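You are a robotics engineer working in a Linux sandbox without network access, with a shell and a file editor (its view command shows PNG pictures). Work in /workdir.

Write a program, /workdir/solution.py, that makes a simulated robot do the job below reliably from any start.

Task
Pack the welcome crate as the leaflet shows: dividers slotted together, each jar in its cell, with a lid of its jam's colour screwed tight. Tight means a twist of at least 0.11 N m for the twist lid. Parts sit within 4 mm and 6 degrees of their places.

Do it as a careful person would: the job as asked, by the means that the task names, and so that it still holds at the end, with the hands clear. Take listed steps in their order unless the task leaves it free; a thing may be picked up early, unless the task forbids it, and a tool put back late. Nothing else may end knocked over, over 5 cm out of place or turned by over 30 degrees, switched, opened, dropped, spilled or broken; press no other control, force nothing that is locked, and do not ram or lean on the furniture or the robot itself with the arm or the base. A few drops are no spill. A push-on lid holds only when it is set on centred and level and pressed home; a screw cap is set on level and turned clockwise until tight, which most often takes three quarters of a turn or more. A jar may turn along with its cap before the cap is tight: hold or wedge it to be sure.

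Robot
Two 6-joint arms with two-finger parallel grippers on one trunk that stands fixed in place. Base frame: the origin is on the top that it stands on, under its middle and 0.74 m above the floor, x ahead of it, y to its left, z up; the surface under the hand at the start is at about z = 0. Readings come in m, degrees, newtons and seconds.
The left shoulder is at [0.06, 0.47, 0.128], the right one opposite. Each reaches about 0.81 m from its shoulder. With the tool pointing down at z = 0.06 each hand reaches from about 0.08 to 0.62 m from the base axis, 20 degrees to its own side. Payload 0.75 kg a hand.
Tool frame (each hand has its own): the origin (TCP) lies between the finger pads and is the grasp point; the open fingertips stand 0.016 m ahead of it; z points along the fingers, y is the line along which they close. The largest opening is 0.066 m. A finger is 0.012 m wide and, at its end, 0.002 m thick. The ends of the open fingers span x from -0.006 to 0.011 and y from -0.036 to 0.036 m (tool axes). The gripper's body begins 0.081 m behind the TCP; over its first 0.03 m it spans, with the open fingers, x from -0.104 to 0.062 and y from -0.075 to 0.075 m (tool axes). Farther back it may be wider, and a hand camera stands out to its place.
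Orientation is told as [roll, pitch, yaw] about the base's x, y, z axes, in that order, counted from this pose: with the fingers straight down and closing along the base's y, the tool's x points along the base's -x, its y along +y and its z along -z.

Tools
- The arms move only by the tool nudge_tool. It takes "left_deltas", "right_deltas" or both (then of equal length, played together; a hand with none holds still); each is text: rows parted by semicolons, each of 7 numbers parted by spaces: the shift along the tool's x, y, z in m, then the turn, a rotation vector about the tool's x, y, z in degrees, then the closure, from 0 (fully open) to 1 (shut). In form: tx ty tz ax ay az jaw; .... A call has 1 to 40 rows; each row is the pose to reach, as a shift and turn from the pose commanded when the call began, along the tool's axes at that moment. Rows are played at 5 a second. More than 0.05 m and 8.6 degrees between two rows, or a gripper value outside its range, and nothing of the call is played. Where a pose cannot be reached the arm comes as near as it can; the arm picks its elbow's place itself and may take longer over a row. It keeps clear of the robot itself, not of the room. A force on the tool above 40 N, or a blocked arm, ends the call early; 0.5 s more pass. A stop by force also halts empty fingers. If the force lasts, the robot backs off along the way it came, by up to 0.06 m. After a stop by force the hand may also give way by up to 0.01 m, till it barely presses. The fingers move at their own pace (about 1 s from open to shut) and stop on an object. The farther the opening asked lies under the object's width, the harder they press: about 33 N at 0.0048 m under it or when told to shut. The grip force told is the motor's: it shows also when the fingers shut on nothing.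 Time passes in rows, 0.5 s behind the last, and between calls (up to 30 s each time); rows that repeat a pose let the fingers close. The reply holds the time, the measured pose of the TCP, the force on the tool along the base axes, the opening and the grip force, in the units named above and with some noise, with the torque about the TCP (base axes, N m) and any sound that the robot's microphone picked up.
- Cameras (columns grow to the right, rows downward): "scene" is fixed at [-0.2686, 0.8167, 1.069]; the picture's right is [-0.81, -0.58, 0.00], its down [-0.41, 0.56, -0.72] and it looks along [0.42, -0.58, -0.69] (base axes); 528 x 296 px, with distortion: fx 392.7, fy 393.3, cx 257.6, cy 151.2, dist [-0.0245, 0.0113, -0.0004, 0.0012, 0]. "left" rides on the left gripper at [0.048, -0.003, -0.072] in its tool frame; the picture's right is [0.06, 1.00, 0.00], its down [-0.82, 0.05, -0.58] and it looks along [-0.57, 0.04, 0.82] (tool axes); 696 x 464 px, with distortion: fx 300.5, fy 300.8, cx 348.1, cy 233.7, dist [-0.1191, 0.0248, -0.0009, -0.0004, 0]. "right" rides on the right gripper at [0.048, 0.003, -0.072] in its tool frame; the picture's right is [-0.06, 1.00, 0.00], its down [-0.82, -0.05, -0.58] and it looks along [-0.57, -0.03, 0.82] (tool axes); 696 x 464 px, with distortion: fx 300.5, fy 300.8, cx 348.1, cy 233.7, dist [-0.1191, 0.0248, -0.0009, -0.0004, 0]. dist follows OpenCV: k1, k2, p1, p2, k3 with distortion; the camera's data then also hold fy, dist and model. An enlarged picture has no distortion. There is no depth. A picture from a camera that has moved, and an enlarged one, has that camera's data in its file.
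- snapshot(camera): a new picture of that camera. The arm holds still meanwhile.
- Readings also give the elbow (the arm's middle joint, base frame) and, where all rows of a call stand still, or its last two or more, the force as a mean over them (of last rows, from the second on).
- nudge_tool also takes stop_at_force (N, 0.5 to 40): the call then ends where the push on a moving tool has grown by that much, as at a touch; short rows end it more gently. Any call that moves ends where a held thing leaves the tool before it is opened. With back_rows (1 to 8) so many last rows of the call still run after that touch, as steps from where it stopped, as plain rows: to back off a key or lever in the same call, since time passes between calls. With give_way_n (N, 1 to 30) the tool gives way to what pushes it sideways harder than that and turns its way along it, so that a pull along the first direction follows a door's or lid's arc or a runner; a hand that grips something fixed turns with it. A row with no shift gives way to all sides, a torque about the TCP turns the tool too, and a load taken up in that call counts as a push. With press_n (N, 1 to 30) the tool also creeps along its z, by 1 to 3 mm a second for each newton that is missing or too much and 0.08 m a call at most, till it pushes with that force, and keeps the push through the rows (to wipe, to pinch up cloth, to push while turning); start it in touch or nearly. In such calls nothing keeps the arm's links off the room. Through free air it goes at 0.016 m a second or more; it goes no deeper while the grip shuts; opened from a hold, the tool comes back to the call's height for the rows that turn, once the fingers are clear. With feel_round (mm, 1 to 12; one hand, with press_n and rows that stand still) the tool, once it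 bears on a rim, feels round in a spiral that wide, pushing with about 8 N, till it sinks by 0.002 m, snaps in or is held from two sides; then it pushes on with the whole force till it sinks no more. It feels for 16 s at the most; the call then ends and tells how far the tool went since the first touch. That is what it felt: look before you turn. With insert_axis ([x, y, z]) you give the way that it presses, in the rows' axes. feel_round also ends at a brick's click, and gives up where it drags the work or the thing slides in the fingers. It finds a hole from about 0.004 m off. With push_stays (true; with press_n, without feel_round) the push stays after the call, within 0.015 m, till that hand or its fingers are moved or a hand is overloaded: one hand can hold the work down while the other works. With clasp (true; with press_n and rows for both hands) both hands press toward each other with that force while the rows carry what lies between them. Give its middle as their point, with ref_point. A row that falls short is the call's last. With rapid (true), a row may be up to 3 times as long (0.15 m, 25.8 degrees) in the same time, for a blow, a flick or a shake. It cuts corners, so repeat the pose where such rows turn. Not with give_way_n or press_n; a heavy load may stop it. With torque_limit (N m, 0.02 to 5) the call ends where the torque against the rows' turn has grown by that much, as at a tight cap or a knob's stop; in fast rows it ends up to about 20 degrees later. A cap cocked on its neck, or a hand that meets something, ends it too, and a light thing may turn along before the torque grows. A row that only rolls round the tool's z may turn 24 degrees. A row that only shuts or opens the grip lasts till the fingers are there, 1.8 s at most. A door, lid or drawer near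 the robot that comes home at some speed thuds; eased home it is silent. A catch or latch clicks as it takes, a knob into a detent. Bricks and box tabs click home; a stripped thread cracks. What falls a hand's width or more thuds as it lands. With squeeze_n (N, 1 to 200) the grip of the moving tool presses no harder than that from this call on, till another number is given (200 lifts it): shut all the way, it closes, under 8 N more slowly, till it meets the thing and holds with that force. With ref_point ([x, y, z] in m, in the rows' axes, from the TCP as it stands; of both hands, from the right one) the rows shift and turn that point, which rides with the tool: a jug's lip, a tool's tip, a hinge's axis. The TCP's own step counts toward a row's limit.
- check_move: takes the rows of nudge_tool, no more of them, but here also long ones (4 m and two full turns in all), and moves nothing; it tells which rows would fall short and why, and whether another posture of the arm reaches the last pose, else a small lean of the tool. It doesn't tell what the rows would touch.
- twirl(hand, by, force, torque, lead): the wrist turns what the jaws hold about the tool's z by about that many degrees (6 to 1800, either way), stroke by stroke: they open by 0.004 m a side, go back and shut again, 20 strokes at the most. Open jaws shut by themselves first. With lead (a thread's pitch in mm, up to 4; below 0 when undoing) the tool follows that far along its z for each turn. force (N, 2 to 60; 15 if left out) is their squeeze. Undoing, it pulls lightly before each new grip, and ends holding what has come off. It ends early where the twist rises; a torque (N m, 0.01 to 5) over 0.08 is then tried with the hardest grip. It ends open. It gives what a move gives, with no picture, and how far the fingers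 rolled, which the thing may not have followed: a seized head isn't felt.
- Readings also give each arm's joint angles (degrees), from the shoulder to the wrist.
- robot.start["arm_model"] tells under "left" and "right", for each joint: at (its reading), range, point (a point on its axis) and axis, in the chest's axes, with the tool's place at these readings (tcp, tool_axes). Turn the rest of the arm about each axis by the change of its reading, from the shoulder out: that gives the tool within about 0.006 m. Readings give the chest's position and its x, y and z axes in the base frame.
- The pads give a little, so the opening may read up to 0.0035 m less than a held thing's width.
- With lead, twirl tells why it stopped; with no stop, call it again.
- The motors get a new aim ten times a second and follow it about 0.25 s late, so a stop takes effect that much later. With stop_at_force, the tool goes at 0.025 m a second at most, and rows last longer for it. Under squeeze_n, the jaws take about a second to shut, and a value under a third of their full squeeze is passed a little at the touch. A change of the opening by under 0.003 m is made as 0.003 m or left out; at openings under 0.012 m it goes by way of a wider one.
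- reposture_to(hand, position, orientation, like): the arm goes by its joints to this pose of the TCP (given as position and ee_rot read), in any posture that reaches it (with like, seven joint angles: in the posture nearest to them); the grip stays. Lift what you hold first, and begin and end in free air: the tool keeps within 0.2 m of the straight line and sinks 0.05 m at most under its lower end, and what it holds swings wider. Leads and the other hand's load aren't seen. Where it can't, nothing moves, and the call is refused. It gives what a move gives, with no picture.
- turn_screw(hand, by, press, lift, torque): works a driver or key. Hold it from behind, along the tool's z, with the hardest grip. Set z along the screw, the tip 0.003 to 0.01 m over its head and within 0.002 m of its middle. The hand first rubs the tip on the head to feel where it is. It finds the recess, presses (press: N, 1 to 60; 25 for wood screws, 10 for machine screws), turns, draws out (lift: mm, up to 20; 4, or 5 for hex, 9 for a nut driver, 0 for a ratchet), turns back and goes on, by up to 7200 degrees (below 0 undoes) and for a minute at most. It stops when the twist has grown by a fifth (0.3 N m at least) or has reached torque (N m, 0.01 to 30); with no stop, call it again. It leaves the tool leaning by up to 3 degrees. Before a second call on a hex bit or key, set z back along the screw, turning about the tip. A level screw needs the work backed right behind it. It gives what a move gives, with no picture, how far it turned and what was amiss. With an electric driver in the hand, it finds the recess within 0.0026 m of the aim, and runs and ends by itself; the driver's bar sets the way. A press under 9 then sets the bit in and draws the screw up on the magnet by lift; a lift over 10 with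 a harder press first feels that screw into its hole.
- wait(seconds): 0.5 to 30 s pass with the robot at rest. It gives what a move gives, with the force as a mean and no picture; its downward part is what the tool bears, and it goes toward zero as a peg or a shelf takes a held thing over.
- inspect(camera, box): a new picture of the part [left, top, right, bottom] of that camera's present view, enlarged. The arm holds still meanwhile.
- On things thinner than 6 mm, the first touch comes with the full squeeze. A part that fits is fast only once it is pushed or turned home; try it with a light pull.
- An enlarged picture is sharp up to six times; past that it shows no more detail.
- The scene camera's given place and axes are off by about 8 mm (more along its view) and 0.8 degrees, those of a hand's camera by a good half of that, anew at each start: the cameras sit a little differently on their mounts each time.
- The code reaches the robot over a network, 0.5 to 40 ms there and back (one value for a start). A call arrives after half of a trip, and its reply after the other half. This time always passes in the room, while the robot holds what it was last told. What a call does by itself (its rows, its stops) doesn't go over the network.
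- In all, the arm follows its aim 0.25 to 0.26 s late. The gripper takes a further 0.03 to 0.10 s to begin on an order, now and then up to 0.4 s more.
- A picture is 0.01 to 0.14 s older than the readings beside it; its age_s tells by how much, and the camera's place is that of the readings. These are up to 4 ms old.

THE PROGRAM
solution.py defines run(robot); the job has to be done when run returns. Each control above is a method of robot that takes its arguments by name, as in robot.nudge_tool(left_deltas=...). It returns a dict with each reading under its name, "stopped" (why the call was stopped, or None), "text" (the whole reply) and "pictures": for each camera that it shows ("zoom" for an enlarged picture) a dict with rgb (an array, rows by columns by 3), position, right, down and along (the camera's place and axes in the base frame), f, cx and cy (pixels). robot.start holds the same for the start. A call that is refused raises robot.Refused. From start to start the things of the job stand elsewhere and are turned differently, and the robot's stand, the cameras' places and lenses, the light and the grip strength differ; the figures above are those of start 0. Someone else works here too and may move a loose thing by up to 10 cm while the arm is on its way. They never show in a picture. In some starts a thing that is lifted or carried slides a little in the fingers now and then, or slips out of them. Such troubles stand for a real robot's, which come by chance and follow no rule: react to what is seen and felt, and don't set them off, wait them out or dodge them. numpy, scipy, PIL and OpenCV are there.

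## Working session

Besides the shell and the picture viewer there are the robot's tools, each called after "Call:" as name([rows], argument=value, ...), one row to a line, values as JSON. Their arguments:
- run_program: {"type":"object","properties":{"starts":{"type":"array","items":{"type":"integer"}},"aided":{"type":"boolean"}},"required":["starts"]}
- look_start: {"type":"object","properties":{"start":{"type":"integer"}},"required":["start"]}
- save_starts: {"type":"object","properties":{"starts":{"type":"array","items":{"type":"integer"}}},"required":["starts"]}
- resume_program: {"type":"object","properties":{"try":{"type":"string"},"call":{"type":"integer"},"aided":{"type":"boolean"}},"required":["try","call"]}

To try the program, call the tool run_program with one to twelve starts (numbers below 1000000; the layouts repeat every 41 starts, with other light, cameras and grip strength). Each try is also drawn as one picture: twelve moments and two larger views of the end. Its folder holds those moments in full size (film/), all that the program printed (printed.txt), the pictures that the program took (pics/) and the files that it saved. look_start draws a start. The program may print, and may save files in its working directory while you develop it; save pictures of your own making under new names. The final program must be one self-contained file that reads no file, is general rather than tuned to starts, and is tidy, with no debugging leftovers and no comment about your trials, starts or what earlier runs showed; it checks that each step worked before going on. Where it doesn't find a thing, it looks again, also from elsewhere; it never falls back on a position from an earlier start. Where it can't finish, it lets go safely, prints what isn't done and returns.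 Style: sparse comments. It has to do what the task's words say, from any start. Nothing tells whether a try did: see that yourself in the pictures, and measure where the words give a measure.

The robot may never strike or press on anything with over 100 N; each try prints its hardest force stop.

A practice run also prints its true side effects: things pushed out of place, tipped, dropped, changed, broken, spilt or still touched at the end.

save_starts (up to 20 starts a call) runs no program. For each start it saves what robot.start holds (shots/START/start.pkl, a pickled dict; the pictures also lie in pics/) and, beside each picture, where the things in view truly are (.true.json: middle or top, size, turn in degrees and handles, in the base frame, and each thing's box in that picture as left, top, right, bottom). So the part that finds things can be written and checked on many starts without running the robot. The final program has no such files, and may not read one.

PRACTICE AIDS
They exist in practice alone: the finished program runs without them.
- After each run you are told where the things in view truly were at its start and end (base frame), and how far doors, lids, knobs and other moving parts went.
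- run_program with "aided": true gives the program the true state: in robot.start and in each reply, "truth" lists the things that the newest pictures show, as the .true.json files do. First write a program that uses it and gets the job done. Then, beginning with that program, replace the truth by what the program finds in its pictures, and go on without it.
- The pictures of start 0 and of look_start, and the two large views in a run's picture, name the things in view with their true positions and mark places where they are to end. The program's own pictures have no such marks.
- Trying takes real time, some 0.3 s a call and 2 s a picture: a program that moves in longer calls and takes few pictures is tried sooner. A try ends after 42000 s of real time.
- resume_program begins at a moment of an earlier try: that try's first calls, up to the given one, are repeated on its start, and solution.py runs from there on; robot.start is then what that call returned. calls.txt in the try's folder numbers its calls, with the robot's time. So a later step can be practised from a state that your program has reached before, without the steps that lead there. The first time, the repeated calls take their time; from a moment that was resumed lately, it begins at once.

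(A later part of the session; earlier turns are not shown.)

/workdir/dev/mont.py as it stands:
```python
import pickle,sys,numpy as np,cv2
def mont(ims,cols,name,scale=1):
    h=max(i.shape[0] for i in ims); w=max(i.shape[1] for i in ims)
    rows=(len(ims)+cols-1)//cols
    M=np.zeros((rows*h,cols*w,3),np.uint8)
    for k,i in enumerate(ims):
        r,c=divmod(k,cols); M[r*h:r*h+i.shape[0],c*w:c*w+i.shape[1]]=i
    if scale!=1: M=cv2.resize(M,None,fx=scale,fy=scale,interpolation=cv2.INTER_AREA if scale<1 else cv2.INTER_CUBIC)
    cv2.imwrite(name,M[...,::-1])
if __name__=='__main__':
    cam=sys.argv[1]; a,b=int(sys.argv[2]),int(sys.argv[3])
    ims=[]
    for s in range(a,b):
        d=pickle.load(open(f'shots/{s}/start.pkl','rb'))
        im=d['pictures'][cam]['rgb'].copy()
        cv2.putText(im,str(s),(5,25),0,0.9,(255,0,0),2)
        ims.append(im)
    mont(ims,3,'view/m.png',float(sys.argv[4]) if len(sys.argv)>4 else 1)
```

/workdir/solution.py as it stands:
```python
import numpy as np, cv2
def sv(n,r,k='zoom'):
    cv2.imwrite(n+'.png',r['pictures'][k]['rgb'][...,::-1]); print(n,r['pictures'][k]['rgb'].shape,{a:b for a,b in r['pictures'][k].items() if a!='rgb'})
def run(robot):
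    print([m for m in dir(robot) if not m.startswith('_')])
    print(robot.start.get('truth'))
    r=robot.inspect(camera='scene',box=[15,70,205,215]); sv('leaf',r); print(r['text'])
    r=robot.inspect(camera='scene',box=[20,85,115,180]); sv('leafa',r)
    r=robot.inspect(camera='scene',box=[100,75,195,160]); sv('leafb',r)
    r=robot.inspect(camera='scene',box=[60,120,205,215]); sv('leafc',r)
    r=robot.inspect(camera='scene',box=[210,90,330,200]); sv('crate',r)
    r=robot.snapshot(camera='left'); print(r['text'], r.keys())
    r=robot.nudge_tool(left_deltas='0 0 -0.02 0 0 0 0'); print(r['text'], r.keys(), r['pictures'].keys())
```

Call:
run_program(starts=[15], aided=true)

```text
start 15: the program ran to its end; ended at 1 s after 7 calls; force stops 0; side effects: none; picture: runs/004_start15/film.png
truly, at the start (base frame, m): welcome crate middle [0.355, 0.046, 0.023], turned -96.0 degrees; long divider middle [0.492, -0.283, 0.027], turned -74.0 degrees; short divider middle [0.453, -0.294, 0.027], turned -74.0 degrees; short divider middle [0.415, -0.305, 0.027], turned -74.0 degrees; small damson jam jar middle [0.16, 0.007, 0.033], turned 147.0 degrees; small damson jam jar middle [0.431, 0.208, 0.033], turned 60.0 degrees; small gooseberry jam jar middle [0.282, 0.202, 0.033], turned -163.0 degrees; small gooseberry jam jar middle [0.369, 0.456, 0.033], turned 53.0 degrees; small marmalade jar middle [0.482, 0.028, 0.033], turned 113.0 degrees; small marmalade jar middle [0.067, 0.281, 0.033], turned -12.0 degrees; twist lid middle [0.208, -0.333, 0.006], turned 97.0 degrees; twist lid middle [0.015, -0.148, 0.006], turned -97.0 degrees; twist lid middle [0.265, -0.263, 0.006], turned 3.0 degrees; twist lid middle [0.163, -0.105, 0.006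], turned -83.0 degrees; twist lid middle [0.516, -0.131, 0.006], turned -145.0 degrees; twist lid middle [0.425, -0.125, 0.006], turned 29.0 degrees
truly, at the end (base frame, m): welcome crate middle [0.355, 0.046, 0.023], turned -96.0 degrees; long divider middle [0.492, -0.283, 0.027], turned -74.0 degrees; short divider middle [0.453, -0.294, 0.027], turned -74.0 degrees; short divider middle [0.415, -0.305, 0.027], turned -74.0 degrees; small damson jam jar middle [0.16, 0.007, 0.033], turned 147.0 degrees; small damson jam jar middle [0.431, 0.208, 0.033], turned 60.0 degrees; small gooseberry jam jar middle [0.282, 0.202, 0.033], turned -163.0 degrees; small gooseberry jam jar middle [0.369, 0.456, 0.033], turned 53.0 degrees; small marmalade jar middle [0.482, 0.028, 0.033], turned 113.0 degrees; small marmalade jar middle [0.067, 0.281, 0.033], turned -12.0 degrees; twist lid middle [0.208, -0.333, 0.006], turned 97.0 degrees; twist lid middle [0.015, -0.148, 0.006], turned -97.0 degrees; twist lid middle [0.265, -0.263, 0.006], turned 3.0 degrees; twist lid middle [0.163, -0.105, 0.006], turned -83.0 degrees; twist lid middle [0.516, -0.131, 0.006], turned -145.0 degrees; twist lid middle [0.425, -0.125, 0.006], turned 29.0 degrees
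[-0.7743, -0.6329,  0.    ]), 'down': array([-0.3232,  0.3954, -0.8598]), 'along': array([ 0.5441, -0.6657, -0.5107]), 'f': 795.5, 'cx': 557.3, 'cy': 165.6, 'age_s': 0.124}
2.03 times; it has an f, cx and cy of its own
leafa (296, 528, 3) {'position': array([-0.2803,  0.7747,  0.6466]), 'right': array([-0.7743, -0.6329,  0.    ]), 'down': array([-0.3232,  0.3954, -0.8598]), 'along': array([ 0.5441, -0.6657, -0.5107]), 'f': 1214.1, 'cx': 850.7, 'cy': 206.1, 'age_s': 0.12}
leafb (296, 528, 3) {'position': array([-0.2803,  0.7747,  0.6466]), 'right': array([-0.7743, -0.6329,  0.    ]), 'down': array([-0.3232,  0.3954, -0.8598]), 'along': array([ 0.5441, -0.6657, -0.5107]), 'f': 1363.3, 'cx': 647.9, 'cy': 265.2, 'age_s': 0.127}
leafc (296, 528, 3) {'position': array([-0.2803,  0.7747,  0.6466]), 'right': array([-0.7743, -0.6329,  0.    ]), 'down': array([-0.3232,  0.3954, -0.8598]), 'along': array([ 0.5441, -0.6657, -0.5107]), 'f': 1217.2, 'cx': 654.3, 'cy': 96.9, 'age_s': 0.124}
crate (296, 528, 3) {'position': array([-0.2803,  0.7747,  0.6466]), 'right': array([-0.7743, -0.6329,  0.    ]), 'down': array([-0.3232,  0.3954, -0.8598]), 'along': array([ 0.5441, -0.6657, -0.5107]), 'f': 1057.5, 'cx': 230.6, 'cy': 164.6, 'age_s': 0.097}
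taken dict_keys(['stopped', 'text', 'taken', 'truth', 'pictures'])
clock: 1.0
left_position: [0.3418, 0.0914, 0.2419]
left_ee_rot: [0.3, 0.2, 0.0]
left_force: [-13.8, 18.0, -12.3]
left_ft_torque: [-0.27, -0.16, 0.02]
left_grip_width: 0.066
left_grip_force: 0.0
left_joint angles: [53.3, 25.0, 0.0, 52.2, 0.0, 103.2, 53.3]
left_elbow: [0.168, 0.3251, 0.3749]
right_position: [0.3305, -0.127, 0.2205]
right_ee_rot: [-0.6, 0.6, 0.0]
right_force: [-5.0, -6.7, -5.3]
right_ft_torque: [0.28, -0.33, -0.03]
right_grip_width: 0.066
right_grip_force: 0.0
right_joint angles: [51.7, 16.1, 0.0, 70.0, 0.2, 94.7, 51.7]
right_elbow: [0.1471, -0.36, 0.4001]
left joints allow a turn about the tool's z of: [220.0, -120.0]
chest position: [-0.0, -0.0001, 0.1281]
chest axes: [[1.0, 0.0, 0.0], [0.0, 1.0, 0.0], [0.0, 0.0, 1.0]] dict_keys(['stopped', 'text', 'clock', 'left_position', 'left_ee_rot', 'left_force', 'left_ft_torque', 'left_grip_width', 'left_grip_force', 'left_joint angles', 'left_elbow', 'right_position', 'right_ee_rot', 'right_force', 'right_ft_torque', 'right_grip_width', 'right_grip_force', 'right_joint angles', 'right_elbow', "left joints allow a turn about the tool's z of", 'chest position', 'chest axes', 'truth', 'pictures']) dict_keys([])
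```

```bash
cd /workdir; ls runs/004_start15 runs/004_start15/*/; head -c 1500 runs/004_start15/printed.txt; cat runs/004_start15/calls.txt; python3 -c "
import cv2,sys
sys.path.insert(0,'dev')
from mont import mont
d='runs/004_start15/'
import glob
mont([cv2.imread(f)[...,::-1] for f in [glob.glob(d+'**/'+n+'.png',recursive=True)[0] for n in ['leafa','leafb','leafc','crate']]],2,'view/m.png',1.5)"
```

```text
runs/004_start15:
calls.txt
crate.png
film
film.png
leaf.png
leafa.png
leafb.png
leafc.png
pics
printed.txt
solution.py

runs/004_start15/film/:
00_0s.png
01_0s.png
02_0s.png
03_0s.png
04_0s.png
05_0s.png
06_1s.png
07_1s.png
08_1s.png
09_1s.png
10_1s.png
11_1s.png

runs/004_start15/pics/:
000_left.json
000_left.png
000_right.json
000_right.png
000_scene.json
000_scene.png
001_zoom.json
001_zoom.png
002_zoom.json
002_zoom.png
003_zoom.json
003_zoom.png
004_zoom.json
004_zoom.png
005_zoom.json
005_zoom.png
006_left.json
006_left.png
['Refused', 'start']
[{'name': 'welcome crate', 'centre': [0.355, 0.046, 0.023], 'size': [0.196, 0.134, 0.046], 'yaw': -96.0, 'tilt': 0, 'foot_top_z': [0.0, 0.046]}, {'name': 'long divider', 'centre': [0.492, -0.283, 0.027], 'size': [0.179, 0.006, 0.038], 'yaw': -74.0, 'tilt': 0, 'foot_top_z': [0.008, 0.046]}, {'name': 'short divider', 'centre': [0.453, -0.294, 0.027], 'size': [0.117, 0.006, 0.038], 'yaw': -74.0, 'tilt': 0, 'foot_top_z': [0.008, 0.046]}, {'name': 'short divider', 'centre': [0.415, -0.305, 0.027], 'size': [0.117, 0.006, 0.038], 'yaw': -74.0, 'tilt': 0, 'foot_top_z': [0.008, 0.046]}, {'name': 'small damson jam jar', 'centre': [0.16, 0.007, 0.033], 'size': [0.052, 0.052, 0.066], 'yaw': 147.0, 'tilt': 0, 'foot_top_z': [0.0, 0.066]}, {'name': 'small damson jam jar', 'centre': [0.431, 0.208, 0.033], 'size': [0.052, 0.052, 0.066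], 'yaw': 60.0, 'tilt': 0, 'foot_top_z': [0.0, 0.066]}, {'name': 'small gooseberry jam jar', 'centre': [0.282, 0.202, 0.033], 'size': [0.052, 0.052, 0.066], 'yaw': -163.0, 'tilt': 0, 'foot_top_z': [0.0, 0.066]}, {'name': 'small gooseberry jam jar', 'centre': [0.369, 0.456, 0.033], 'size': [0.052, 0.052, 0.066], 'yaw': 53.0, 'tilt': 0, 'foot_top_z': [0.0, 0.066]}, {'name': 'small marmalade jar', 'centre': [0.482, 0.028, 0.033], 'size': [0.052, 0.052, 0.066], 'yaw': 113.0, 'tilt': 0, 'foot_top_z': [0.0, 0.066]}, {'name': 'small marmalade jar', 'centre': [0.067, 0.281, 0.033], 'size': [0.052, 0.052, 0.066], 'yaw': -12.0, 'tilt': 0, 'foot_top_z':1 0.1 s inspect
2 0.1 s inspect
3 0.1 s inspect
4 0.2 s inspect
5 0.2 s inspect
6 0.2 s snapshot
7 1.0 s nudge_tool
```

View /workdir/view/m.png

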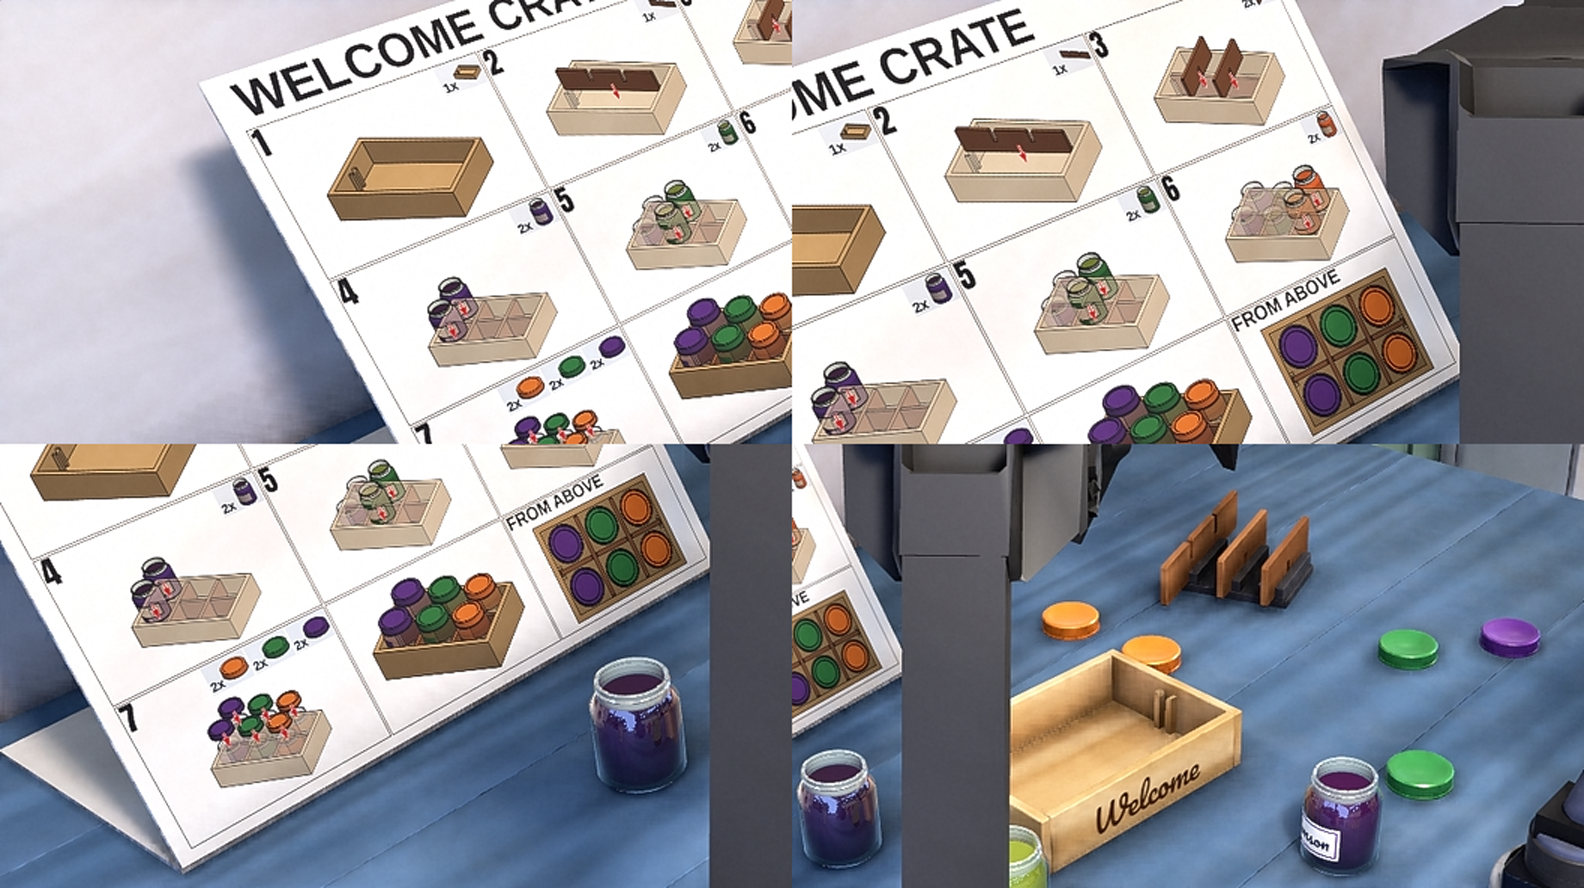

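```bash
cd /workdir; cat > dev/base.py <<'E'
import numpy as np, cv2, pickle, time
from scipy.spatial.transform import Rotation as Rot
R0=np.diag([-1.,1,-1])
def rot_of(rpy): return Rot.from_euler('xyz',rpy,degrees=True).as_matrix()@R0
def rpy_of(R): return Rot.from_matrix(R@R0).as_euler('xyz',degrees=True)
def rv(R): return Rot.from_matrix(R).as_rotvec()
def ex(v): return Rot.from_rotvec(v).as_matrix()
class Bot:
    def __init__(s,robot):
        s.r=robot; s.last=robot.start; s.log=[('start',{}, {k:v for k,v in robot.start.items() if k!='pictures'})]
        s.cmd={h:s.read(h) for h in('left','right')}; s.jaw={'left':0,'right':0}; s.pics=[]
    def read(s,h): return np.array(s.last[h+'_position']),rot_of(s.last[h+'_ee_rot'])
    def call(s,name,**k):
        r=getattr(s.r,name)(**k)
        if 'left_position' in r: s.last=r
        s.log.append((name,k,{a:b for a,b in r.items() if a!='pictures'}))
        return r
    def rows(s,h,p,R,jaw=None,step=0.03,astep=7,hold=0):
        p0,Rc=s.cmd[h]; jaw=s.jaw[h] if jaw is None else jaw
        d=Rc.T@(np.array(p)-p0); w=np.degrees(rv(Rc.T@R))
        n=int(max(1,np.ceil(np.linalg.norm(d)/step),np.ceil(np.linalg.norm(w)/astep)))
        return ';'.join(' '.join('%.5f'%x for x in [*(d*t),*(w*t),jaw]) for t in list(np.arange(1,n+1)/n)+[1]*hold)
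    def go(s,h,p,R=None,jaw=None,step=0.03,astep=7,hold=0,**k):
        R=s.cmd[h][1] if R is None else R
        r=s.call('nudge_tool',**{h+'_deltas':s.rows(h,p,R,jaw,step,astep,hold)},**k)
        s.cmd[h]=(np.array(p,float),R)
        if jaw is not None: s.jaw[h]=jaw
        return r
    def post(s,h,p,rpy):
        r=s.call('reposture_to',hand=h,position=list(map(float,p)),orientation=list(map(float,rpy)))
        s.cmd[h]=(np.array(p,float),rot_of(rpy)); return r
    def show(s,h,tag=''):
        p,R=s.read(h); pc,Rc=s.cmd[h]; L=s.last
        print(tag,h,'t',L['clock'],'cmd',np.round(pc*1000,1),'err',np.round((p-pc)*1000,1),'rot',np.round(np.degrees(rv(R@Rc.T)),1),'F',L[h+'_force'],'T',L[h+'_ft_torque'],'w',L[h+'_grip_width'],L['stopped'])
    def snap(s,cam,box=None,tag=''):
        r=s.call('snapshot',camera=cam) if box is None else s.call('inspect',camera=cam,box=box)
        p=dict(list(r['pictures'].values())[0]); p['cam']=cam; p['read']={k:v for k,v in s.last.items() if k!='pictures'}; p['truth']=r.get('truth'); p['tag']=tag; p['box']=box
        s.pics.append(p); return p
    def save(s): pickle.dump((s.log,s.pics),open('log.pkl','wb'))
E
cat > dev/e1.py <<'E'
def run(robot):
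    b=Bot(robot)
    try:
        print(b.call('check_move',left_deltas='0 0 0 0 0 0 0')['text'])
        print(b.call('check_move',left_deltas='0 0 0.01 0 0 0 0; -0.4 0 0 0 0 0 0')['text'])
        print(b.post('right',[0.35,-0.3,0.2],[0,0,10])['text']); b.show('right')
        b.go('right',[0.43,-0.295,0.12],rot_of([0,0,16])); b.show('right'); b.snap('right')
        b.go('right',[0.43,-0.295,0.10],rot_of([0,0,106])); b.show('right'); b.snap('right')
        b.go('right',[0.35,-0.3,0.1],rot_of([0,-30,16])); b.show('right'); b.snap('right')
        b.go('right',[0.56,-0.27,0.12],rot_of([0,0,106]));b.go('right',[0.45,-0.3,0.12],rot_of([0,0,186])); b.show('right'); b.snap('right')
        b.post('left',[0.34,0.05,0.2],[0,0,-6]); b.show('left')
        for p,r in [([0.37,0.05,0.14],[0,0,-6]),([0.37,0.05,0.10],[0,0,-6]),([0.355,0.046,0.10],[0,0,-96]),([0.355,0.046,0.10],[0,0,-186]),([0.355,0.046,0.10],[0,0,-96]),([0.355,0.046,0.10],[0,0,-6]),([0.355,0.046,0.10],[0,0,84])]:
            b.go('left',p,rot_of(r)); b.show('left'); b.snap('left')
        b.go('left',[0.355,0.046,0.10],rot_of([0,0,-6]))
        p=np.array([0.355,0.046,0.10])
        for ax in range(3):
            for sg in [1]*8+[-1]*12+[1]*4:
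                p[ax]+=sg*0.001; b.go('left',p); b.show('left')
        b.go('left',[0.283,0.202,0.11],rot_of([0,0,0])); b.snap('left')
        b.go('left',[0.283,0.202,0.11],jaw=1,hold=6); b.snap('left'); print(b.last['text'])
    finally: b.save()
E
cat dev/base.py dev/e1.py > solution.py
```

```text
(no output)
```

Call:
run_program(starts=[15], aided=true)

```text
start 15: the program ran to its end; ended at 94 s after 104 calls; force stops 0; side effects: none; picture: runs/005_start15/film.png
truly, at the start (base frame, m): welcome crate middle [0.355, 0.046, 0.023], turned -96.0 degrees; long divider middle [0.492, -0.283, 0.027], turned -74.0 degrees; short divider middle [0.453, -0.294, 0.027], turned -74.0 degrees; short divider middle [0.415, -0.305, 0.027], turned -74.0 degrees; small damson jam jar middle [0.16, 0.007, 0.033], turned 147.0 degrees; small damson jam jar middle [0.431, 0.208, 0.033], turned 60.0 degrees; small gooseberry jam jar middle [0.282, 0.202, 0.033], turned -163.0 degrees; small gooseberry jam jar middle [0.369, 0.456, 0.033], turned 53.0 degrees; small marmalade jar middle [0.482, 0.028, 0.033], turned 113.0 degrees; small marmalade jar middle [0.067, 0.281, 0.033], turned -12.0 degrees; twist lid middle [0.208, -0.333, 0.006], turned 97.0 degrees; twist lid middle [0.015, -0.148, 0.006], turned -97.0 degrees; twist lid middle [0.265, -0.263, 0.006], turned 3.0 degrees; twist lid middle [0.163, -0.105, 0.006], turned -83.0 degrees; twist lid middle [0.516, -0.131, 0.006], turned -145.0 degrees; twist lid middle [0.425, -0.125, 0.006], turned 29.0 degrees
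truly, at the end (base frame, m): welcome crate middle [0.276, 0.064, 0.023], turned -96.0 degrees; long divider middle [0.492, -0.283, 0.027], turned -74.0 degrees; short divider middle [0.453, -0.294, 0.027], turned -74.0 degrees; short divider middle [0.415, -0.305, 0.027], turned -74.0 degrees; small damson jam jar middle [0.16, 0.007, 0.033], turned 147.0 degrees; small damson jam jar middle [0.431, 0.208, 0.033], turned 60.0 degrees; small gooseberry jam jar middle [0.282, 0.202, 0.033], turned -163.0 degrees; small gooseberry jam jar middle [0.369, 0.456, 0.033], turned 53.0 degrees; small marmalade jar middle [0.067, 0.281, 0.033], turned -12.0 degrees; twist lid middle [0.208, -0.333, 0.006], turned 97.0 degrees; twist lid middle [0.015, -0.148, 0.006], turned -97.0 degrees; twist lid middle [0.265, -0.263, 0.006], turned 3.0 degrees; twist lid middle [0.163, -0.105, 0.006], turned -83.0 degrees; twist lid middle [0.516, -0.131, 0.006], turned -145.0 degrees; twist lid middle [0.425, -0.125, 0.006], turned 29.0 degrees; divider stand middle [0.453, -0.294, 0.01], turned -74.0 degrees
81.1 cmd [355.  46. 104.] err [ -2.6   1.7 -14.2] rot [1.6 1.  0.1] F [-0.7, 1.1, -0.1] T [0.26, 0.22, 0.05] w 0.066 None
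 left t 81.8 cmd [355.  46. 103.] err [ -2.4   1.3 -13.2] rot [1.5 0.9 0.1] F [0.1, -0.9, 0.1] T [0.27, 0.22, 0.02] w 0.066 None
 left t 82.5 cmd [355.  46. 102.] err [ -1.7   0.6 -12.3] rot [1.3 0.9 0.1] F [6.8, -9.4, 2.8] T [0.25, 0.2, 0.08] w 0.066 None
 left t 83.3 cmd [355.  46. 101.] err [ -1.4   0.2 -11.5] rot [1.2 0.8 0.1] F [8.0, -10.8, 5.2] T [0.29, 0.25, -0.01] w 0.066 None
 left t 84.0 cmd [355.  46. 100.] err [ -1.6   0.7 -12.5] rot [1.2 0.8 0.1] F [8.4, -12.3, 4.0] T [0.29, 0.2, 0.0] w 0.066 None
 left t 84.7 cmd [355.  46.  99.] err [ -1.5   0.5 -11.5] rot [1.2 0.8 0.1] F [6.3, -8.8, 3.8] T [0.26, 0.25, 0.04] w 0.066 None
 left t 85.4 cmd [355.  46.  98.] err [ -1.1  -0.2 -10.7] rot [1.  0.6 0.1] F [6.3, -10.1, 5.2] T [0.28, 0.22, 0.01] w 0.066 None
 left t 86.2 cmd [355.  46.  97.] err [-1.  -0.2 -9.7] rot [1.  0.6 0.1] F [7.3, -10.3, 5.5] T [0.3, 0.28, 0.04] w 0.066 None
 left t 86.9 cmd [355.  46.  96.] err [-1.3 -0.2 -9.6] rot [1.  0.6 0.1] F [6.3, -10.6, 4.9] T [0.27, 0.22, -0.02] w 0.066 None
 left t 87.6 cmd [355.  46.  97.] err [ -1.3  -0.1 -10.6] rot [1.  0.6 0.1] F [-3.6, 3.5, 0.3] T [-0.15, -0.03, 0.04] w 0.066 None
 left t 88.3 cmd [355.  46.  98.] err [ -1.4   0.  -11.6] rot [1.  0.6 0.1] F [-5.1, 6.4, -1.7] T [-0.34, -0.19, -0.04] w 0.066 None
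 left t 89.0 cmd [355.  46.  99.] err [ -1.4   0.6 -12.7] rot [1.1 0.7 0.1] F [-4.9, 7.2, -2.8] T [-0.31, -0.18, 0.03] w 0.066 None
 left t 89.8 cmd [355.  46. 100.] err [ -1.6   0.8 -13.7] rot [1.2 0.8 0.1] F [-3.3, 4.4, -2.6] T [-0.3, -0.14, 0.02] w 0.066 None
clock: 94.2
left_position: [0.2815, 0.2008, 0.0995]
left_ee_rot: [1.3, 1.0, -0.2]
left_force: [9.4, -11.8, -0.3]
left_mean force: [8.93, -12.54, 0.81]
left_ft_torque: [0.32, 0.22, 0.01]
left_grip_width: 0.0
left_grip_force: 23.3
left_joint angles: [50.6, 4.1, 0.0, 110.2, 0.0, 67.3, 50.3]
left_elbow: [0.111, 0.4071, 0.4231]
right_position: [0.4486, -0.3013, 0.1043]
right_ee_rot: [0.8, -2.3, -174.3]
right_force: [14.3, 6.5, 0.2]
right_mean force: [14.49, 5.89, 0.37]
right_ft_torque: [-0.21, 0.35, -0.03]
right_grip_width: 0.066
right_grip_force: 0.0
right_joint angles: [23.5, 17.4, 0.0, 90.5, 0.0, 74.4, -162.3]
right_elbow: [0.1951, -0.411, 0.3959]
left joints allow a turn about the tool's z of: [220.0, -120.0]
chest position: [-0.0, -0.0001, 0.1281]
chest axes: [[1.0, 0.0, 0.0], [0.0, 1.0, 0.0], [0.0, 0.0, 1.0]]
```

```bash
cd /workdir; cut -c1-200 runs/005_start15/printed.txt | awk 'NR<20 || (NR>28 && NR<100)' | sed 's/w 0.066 None//' ; python3 -c "
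import pickle,sys
sys.path.insert(0,'dev')
from mont import mont
log,pics=pickle.load(open('runs/005_start15/log.pkl','rb'))
for p in pics: print([(t['centre']) for t in p['truth'] if 'crate' in t['name']], p['read']['clock'])
mont([p['rgb'] for p in pics[:6]],3,'view/m.png',0.75);mont([p['rgb'] for p in pics[6:]],3,'view/m1.png',0.75)"
```

```text
every row is in reach
left hand would fall short: row 2 (row 2: the arm is stretched; short by 0.31 m and 0.0 degrees; no clear posture reaches the last pose from here)
clock: 1.4
left_position: [0.3433, 0.0895, 0.2191]
left_ee_rot: [0.6, 0.5, 0.0]
left_force: [7.5, -11.2, 8.1]
left_ft_torque: [0.23, 0.21, 0.0]
left_grip_width: 0.066
left_grip_force: 0.0
left_joint angles: [53.3, 24.9, 0.0, 56.7, 0.0, 99.2, 53.3]
left_elbow: [0.168, 0.3251, 0.3749]
right_position: [0.3509, -0.2974, 0.1899]
right_ee_rot: [-0.8, 2.0, 10.0]
right_force: [11.9, 7.1, 4.4]
right_ft_torque: [-0.19, 0.37, -0.04]
right_grip_width: 0.066
right_grip_force: 0.0
right_joint angles: [30.7, -2.1, 0.0, 99.8, 0.0, 84.4, 20.7]
right_elbow: [0.102, -0.4449, 0.43]
 left t 18.6 cmd [370.  50. 100.] err [-3.1 -0.4 -4.4] rot [ 0.4  0.4 -0.1] F [3.7, -5.1, 5.8] T [0.24, 0.25, 0.04] 
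 left t 21.8 cmd [355.  46. 100.] err [  0.8   0.9 -13.1] rot [1.3 0.8 0.6] F [8.7, -12.3, 3.6] T [0.22, 0.19, 0.03] 
 left t 25.1 cmd [355.  46. 100.] err [ -0.9   2.2 -15.9] rot [1.5 1.2 0.5] F [5.0, -6.7, 1.0] T [0.32, 0.19, 0.01] 
 left t 28.4 cmd [355.  46. 100.] err [ -1.3   2.6 -16.5] rot [ 1.6  1.1 -0.3] F [0.8, -0.2, -0.6] T [0.0, 0.05, -0.02] 
 left t 31.5 cmd [355.  46. 100.] err [ -1.2   2.7 -16.5] rot [ 1.6  1.1 -0.4] F [4.5, -4.8, -0.6] T [0.12, 0.11, -0.02] 
 left t 34.7 cmd [355.  46. 100.] err [ -1.3   2.7 -16.5] rot [ 1.6  1.1 -0.3] F [0.9, -0.8, -1.7] T [-0.08, -0.05, -0.03] 
 left t 38.5 cmd [356.  46. 100.] err [ -2.3   2.6 -16.5] rot [1.6 1.1 0.3] F [-7.1, 10.0, -4.7] T [-0.35, -0.11, 0.07] 
 left t 39.2 cmd [357.  46. 100.] err [ -2.7   2.3 -15.1] rot [1.5 1.  0.2] F [-9.1, 13.2, -5.6] T [-0.3, -0.15, 0.07] 
 left t 40.0 cmd [358.  46. 100.] err [ -3.6   1.7 -13.6] rot [1.5 1.  0.2] F [-10.1, 13.7, -5.2] T [-0.31, -0.14, 0.06] 
 left t 40.7 cmd [359.  46. 100.] err [ -3.7   1.5 -12.6] rot [1.3 0.9 0.1] F [-11.0, 14.1, -5.4] T [-0.31, -0.18, 0.03] 
 left t 41.4 cmd [360.  46. 100.] err [ -3.6   2.4 -12.9] rot [1.3 0.9 0.1] F [-6.5, 9.9, -2.9] T [-0.13, -0.02, 0.03] 
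 left t 42.1 cmd [361.  46. 100.] err [ -4.3   2.5 -12.9] rot [1.3 0.9 0.1] F [-8.7, 12.0, -3.2] T [-0.21, -0.1, 0.05] 
 left t 42.9 cmd [362.  46. 100.] err [ -3.4   2.8 -11.5] rot [ 1.2  0.8 -0. ] F [-11.9, 16.0, -5.5] T [-0.27, -0.15, 0.03] 
 left t 43.6 cmd [363.  46. 100.] err [-3.5  2.2 -9.9] rot [ 1.   0.7 -0. ] F [-12.5, 17.9, -5.3] T [-0.33, -0.13, 0.08] 
 left t 44.3 cmd [362.  46. 100.] err [-2.5  2.2 -9.8] rot [ 1.   0.7 -0. ] F [-8.8, 11.3, -3.4] T [-0.27, -0.13, 0.04] 
 left t 45.0 cmd [361.  46. 100.] err [-1.5  2.2 -9.8] rot [ 1.   0.7 -0. ] F [-9.4, 12.5, -3.0] T [-0.3, -0.15, 0.03] 
 left t 45.7 cmd [360.  46. 100.] err [-0.5  2.1 -9.8] rot [ 1.   0.7 -0. ] F [2.3, -3.5, 2.6] T [0.16, 0.17, -0.02] 
 left t 46.5 cmd [359.  46. 100.] err [ 0.5  2.1 -9.8] rot [ 1.   0.7 -0. ] F [7.3, -9.3, 3.7] T [0.17, 0.2, -0.05] 
 left t 47.2 cmd [358.  46. 100.] err [  0.3   2.6 -12.4] rot [1.2 0.8 0.1] F [8.1, -12.5, 4.9] T [0.23, 0.22, -0.03] 
 left t 47.9 cmd [357.  46. 100.] err [  0.7   2.6 -13. ] rot [1.3 0.9 0.1] F [9.1, -12.2, 4.5] T [0.28, 0.26, -0.04] 
 left t 48.6 cmd [356.  46. 100.] err [ -0.5   2.8 -15.4] rot [1.5 1.  0.1] F [10.6, -14.9, 4.0] T [0.25, 0.26, 0.0] 
 left t 49.4 cmd [355.  46. 100.] err [  0.    3.1 -16.9] rot [1.6 1.  0.1] F [10.6, -15.4, 3.0] T [0.24, 0.22, -0.03] 
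 left t 50.1 cmd [354.  46. 100.] err [  0.6   2.9 -16.9] rot [1.6 1.  0.1] F [8.9, -11.8, 1.7] T [0.25, 0.24, 0.0] 
 left t 50.8 cmd [353.  46. 100.] err [  0.3   1.9 -17. ] rot [1.6 1.  0.1] F [8.4, -11.7, 1.8] T [0.27, 0.22, -0.04] 
 left t 51.5 cmd [352.  46. 100.] err [  0.5   2.2 -18.4] rot [1.7 1.1 0.1] F [13.1, -16.8, 2.3] T [0.27, 0.25, -0.03] 
 left t 52.2 cmd [351.  46. 100.] err [  0.4   2.6 -19.6] rot [1.8 1.2 0.1] F [12.6, -17.5, 2.7] T [0.27, 0.26, -0.02] 
 left t 53.0 cmd [352.  46. 100.] err [ -1.    2.4 -19.6] rot [1.8 1.2 0.1] F [5.3, -8.1, -0.3] T [0.09, 0.14, -0.02] 
 left t 53.7 cmd [353.  46. 100.] err [ -1.9   2.2 -19.6] rot [1.8 1.2 0.1] F [9.1, -12.1, 1.9] T [0.32, 0.24, 0.0] 
 left t 54.4 cmd [354.  46. 100.] err [ -2.9   2.2 -19.6] rot [1.8 1.2 0.1] F [-3.7, 5.3, -4.7] T [-0.25, -0.12, -0.03] 
 left t 55.1 cmd [355.  46. 100.] err [ -3.9   2.2 -19.6] rot [1.8 1.2 0.1] F [-2.7, 3.6, -5.1] T [-0.23, -0.11, 0.02] 
 left t 55.8 cmd [355.  47. 100.] err [ -3.9   1.2 -19.6] rot [1.8 1.2 0.1] F [-2.5, 3.8, -4.7] T [-0.21, -0.1, 0.03] 
 left t 56.6 cmd [355.  48. 100.] err [ -3.    1.  -19.7] rot [1.8 1.2 0.1] F [3.9, -6.6, -2.8] T [-0.21, -0.03, 0.05] 
 left t 57.3 cmd [355.  49. 100.] err [ -1.9   0.5 -19.8] rot [1.8 1.2 0.1] F [11.1, -17.9, 1.2] T [0.03, 0.11, 0.07] 
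 left t 58.0 cmd [355.  50. 100.] err [ -2.6   0.8 -21.3] rot [2.1 1.4 0.1] F [12.0, -19.7, 0.9] T [0.24, 0.22, 0.02] 
 left t 58.7 cmd [355.  51. 100.] err [ -2.8   0.7 -22.3] rot [2.2 1.5 0.1] F [13.3, -20.9, 0.7] T [0.26, 0.25, 0.03] 
 left t 59.5 cmd [355.  52. 100.] err [ -3.2   0.2 -22.2] rot [2.2 1.5 0.1] F [14.1, -21.4, 1.0] T [0.27, 0.24, 0.04] 
 left t 60.2 cmd [355.  53. 100.] err [ -2.6   0.6 -22.1] rot [2.2 1.5 0.1] F [14.0, -21.5, 1.1] T [0.22, 0.26, 0.0] 
 left t 60.9 cmd [355.  54. 100.] err [ -2.9   0.2 -22.7] rot [2.2 1.5 0.1] F [13.5, -20.8, 1.1] T [0.27, 0.23, 0.02] 
 left t 61.6 cmd [355.  53. 100.] err [ -2.9   1.2 -22.7] rot [2.2 1.5 0.1] F [2.7, -5.5, -4.2] T [-0.13, -0.03, 0.06] 
 left t 62.4 cmd [355.  52. 100.] err [ -3.    2.3 -22.7] rot [2.2 1.5 0.1] F [-5.0, 6.3, -7.3] T [-0.35, -0.18, 0.02] 
 left t 63.1 cmd [355.  51. 100.] err [ -3.    3.3 -22.7] rot [2.3 1.5 0.1] F [-4.7, 5.5, -7.1] T [-0.31, -0.15, 0.03] 
 left t 63.8 cmd [355.  50. 100.] err [ -2.3   3.4 -20.9] rot [2.1 1.4 0.1] F [-5.7, 9.5, -7.3] T [-0.28, -0.12, 0.05] 
 left t 64.5 cmd [355.  49. 100.] err [ -1.4   3.6 -19. ] rot [1.8 1.2 0.1] F [-6.3, 10.7, -6.6] T [-0.33, -0.15, -0.01] 
 left t 65.2 cmd [355.  48. 100.] err [ -1.4   3.9 -17.6] rot [1.7 1.2 0.1] F [-5.8, 12.5, -6.2] T [-0.31, -0.2, -0.01] 
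 left t 66.0 cmd [355.  47. 100.] err [ -2.    3.6 -17.1] rot [1.6 1.1 0.1] F [-7.7, 12.4, -6.3] T [-0.3, -0.15, -0.03] 
 left t 66.7 cmd [355.  46. 100.] err [ -1.4   3.6 -15.5] rot [1.4 1.  0.1] F [-8.4, 14.3, -5.6] T [-0.33, -0.18, -0.01] 
 left t 67.4 cmd [355.  45. 100.] err [ -0.7   3.5 -12.2] rot [1.2 0.8 0.1] F [-10.6, 16.0, -4.4] T [-0.33, -0.14, -0.01] 
 left t 68.1 cmd [355.  44. 100.] err [ -1.4   3.3 -11.6] rot [1.2 0.8 0.1] F [-10.2, 15.3, -4.8] T [-0.17, -0.04, -0.03] 
 left t 68.8 cmd [355.  43. 100.] err [ -1.5   3.6 -10.4] rot [1.1 0.7 0.1] F [-12.3, 18.1, -5.0] T [-0.3, -0.16, -0.03] 
 left t 69.6 cmd [355.  42. 100.] err [-0.9  3.3 -8. ] rot [0.9 0.6 0.1] F [-12.0, 19.3, -4.8] T [-0.31, -0.16, 0.0] 
 left t 70.3 cmd [355.  43. 100.] err [-1.   1.8 -8.1] rot [0.9 0.6 0.1] F [-2.8, 5.1, 0.1] T [0.0, 0.05, -0.05] 
 left t 71.0 cmd [355.  44. 100.] err [-1.   0.8 -8.1] rot [0.9 0.6 0.1] F [-1.7, 1.6, 1.8] T [0.05, 0.08, 0.02] 
 left t 71.7 cmd [355.  45. 100.] err [-1.1  0.  -8.4] rot [0.9 0.6 0.1] F [6.8, -10.1, 4.4] T [0.29, 0.24, 0.02] 
 left t 72.5 cmd [355.  46. 100.] err [-1.1 -1.  -8.4] rot [0.9 0.6 0.1] F [6.7, -9.2, 4.8] T [0.13, 0.17, 0.03] 
 left t 73.2 cmd [355.  46. 101.] err [ -1.7  -0.1 -11.3] rot [1.1 0.8 0.1] F [4.7, -7.2, 2.7] T [0.1, 0.12, 0.04] 
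 left t 73.9 cmd [355.  46. 102.] err [ -1.7  -0.1 -12.4] rot [1.2 0.8 0.1] F [8.8, -12.3, 4.3] T [0.11, 0.13, 0.03] 
 left t 74.6 cmd [355.  46. 103.] err [ -1.7   0.  -13.4] rot [1.2 0.8 0.1] F [7.1, -9.8, 2.0] T [-0.09, 0.04, 0.04] 
 left t 75.3 cmd [355.  46. 104.] err [ -2.5   0.7 -14.2] rot [1.4 0.9 0.1] F [-2.5, 1.7, -2.7] T [-0.31, -0.15, 0.0] 
 left t 76.1 cmd [355.  46. 105.] err [ -2.6   0.9 -15.2] rot [1.4 1.  0.1] F [0.4, -0.6, -1.9] T [-0.31, -0.13, 0.04] 
 left t 76.8 cmd [355.  46. 106.] err [ -3.    1.6 -16.1] rot [1.6 1.1 0.1] F [-8.3, 10.3, -6.6] T [-0.31, -0.16, 0.02] 
 left t 77.5 cmd [355.  46. 107.] err [ -3.1   2.1 -17. ] rot [1.7 1.1 0.1] F [-9.4, 11.4, -6.5] T [-0.31, -0.15, 0.03] 
 left t 78.2 cmd [355.  46. 108.] err [ -3.3   2.7 -18. ] rot [1.8 1.2 0.1] F [-7.0, 10.4, -5.6] T [-0.36, -0.16, 0.04] 
 left t 79.0 cmd [355.  46. 107.] err [ -3.3   2.7 -17. ] rot [1.8 1.2 0.1] F [1.0, -1.3, -0.9] T [0.24, 0.22, 0.01] 
 left t 79.7 cmd [355.  46. 106.] err [ -3.3   2.7 -16. ] rot [1.8 1.2 0.1] F [-5.8, 7.7, -3.4] T [0.19, 0.21, -0.01] 
 left t 80.4 cmd [355.  46. 105.] err [ -3.3   2.7 -15. ] rot [1.8 1.2 0.1] F [-5.2, 7.7, -3.8] T [0.2, 0.19, 0.03] 
 left t 81.1 cmd [355.  46. 104.] err [ -2.6   1.7 -14.2] rot [1.6 1.  0.1] F [-0.7, 1.1, -0.1] T [0.26, 0.22, 0.05] 
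 left t 81.8 cmd [355.  46. 103.] err [ -2.4   1.3 -13.2] rot [1.5 0.9 0.1] F [0.1, -0.9, 0.1] T [0.27, 0.22, 0.02] 
 left t 82.5 cmd [355.  46. 102.] err [ -1.7   0.6 -12.3] rot [1.3 0.9 0.1] F [6.8, -9.4, 2.8] T [0.25, 0.2, 0.08] 
 left t 83.3 cmd [355.  46. 101.] err [ -1.4   0.2 -11.5] rot [1.2 0.8 0.1] F [8.0, -10.8, 5.2] T [0.29, 0.25, -0.01] 
 left t 84.0 cmd [355.  46. 100.] err [ -1.6   0.7 -12.5] rot [1.2 0.8 0.1] F [8.4, -12.3, 4.0] T [0.29, 0.2, 0.0] 
 left t 84.7 cmd [355.  46.  99.] err [ -1.5   0.5 -11.5] rot [1.2 0.8 0.1] F [6.3, -8.8, 3.8] T [0.26, 0.25, 0.04] 
[[0.355, 0.046, 0.023]] 2.7
[[0.355, 0.046, 0.023]] 5.8
[[0.355, 0.046, 0.023]] 9.2
[[0.355, 0.046, 0.023]] 15.5
[[0.355, 0.046, 0.023]] 17.5
[[0.298, 0.059, 0.023]] 18.6
[[0.276, 0.064, 0.023]] 21.8
[[0.276, 0.064, 0.023]] 25.1
[[0.276, 0.064, 0.023]] 28.4
[[0.276, 0.064, 0.023]] 31.5
[[0.276, 0.064, 0.023]] 34.7
[[0.276, 0.064, 0.023]] 91.5
[[0.276, 0.064, 0.023]] 94.2
```

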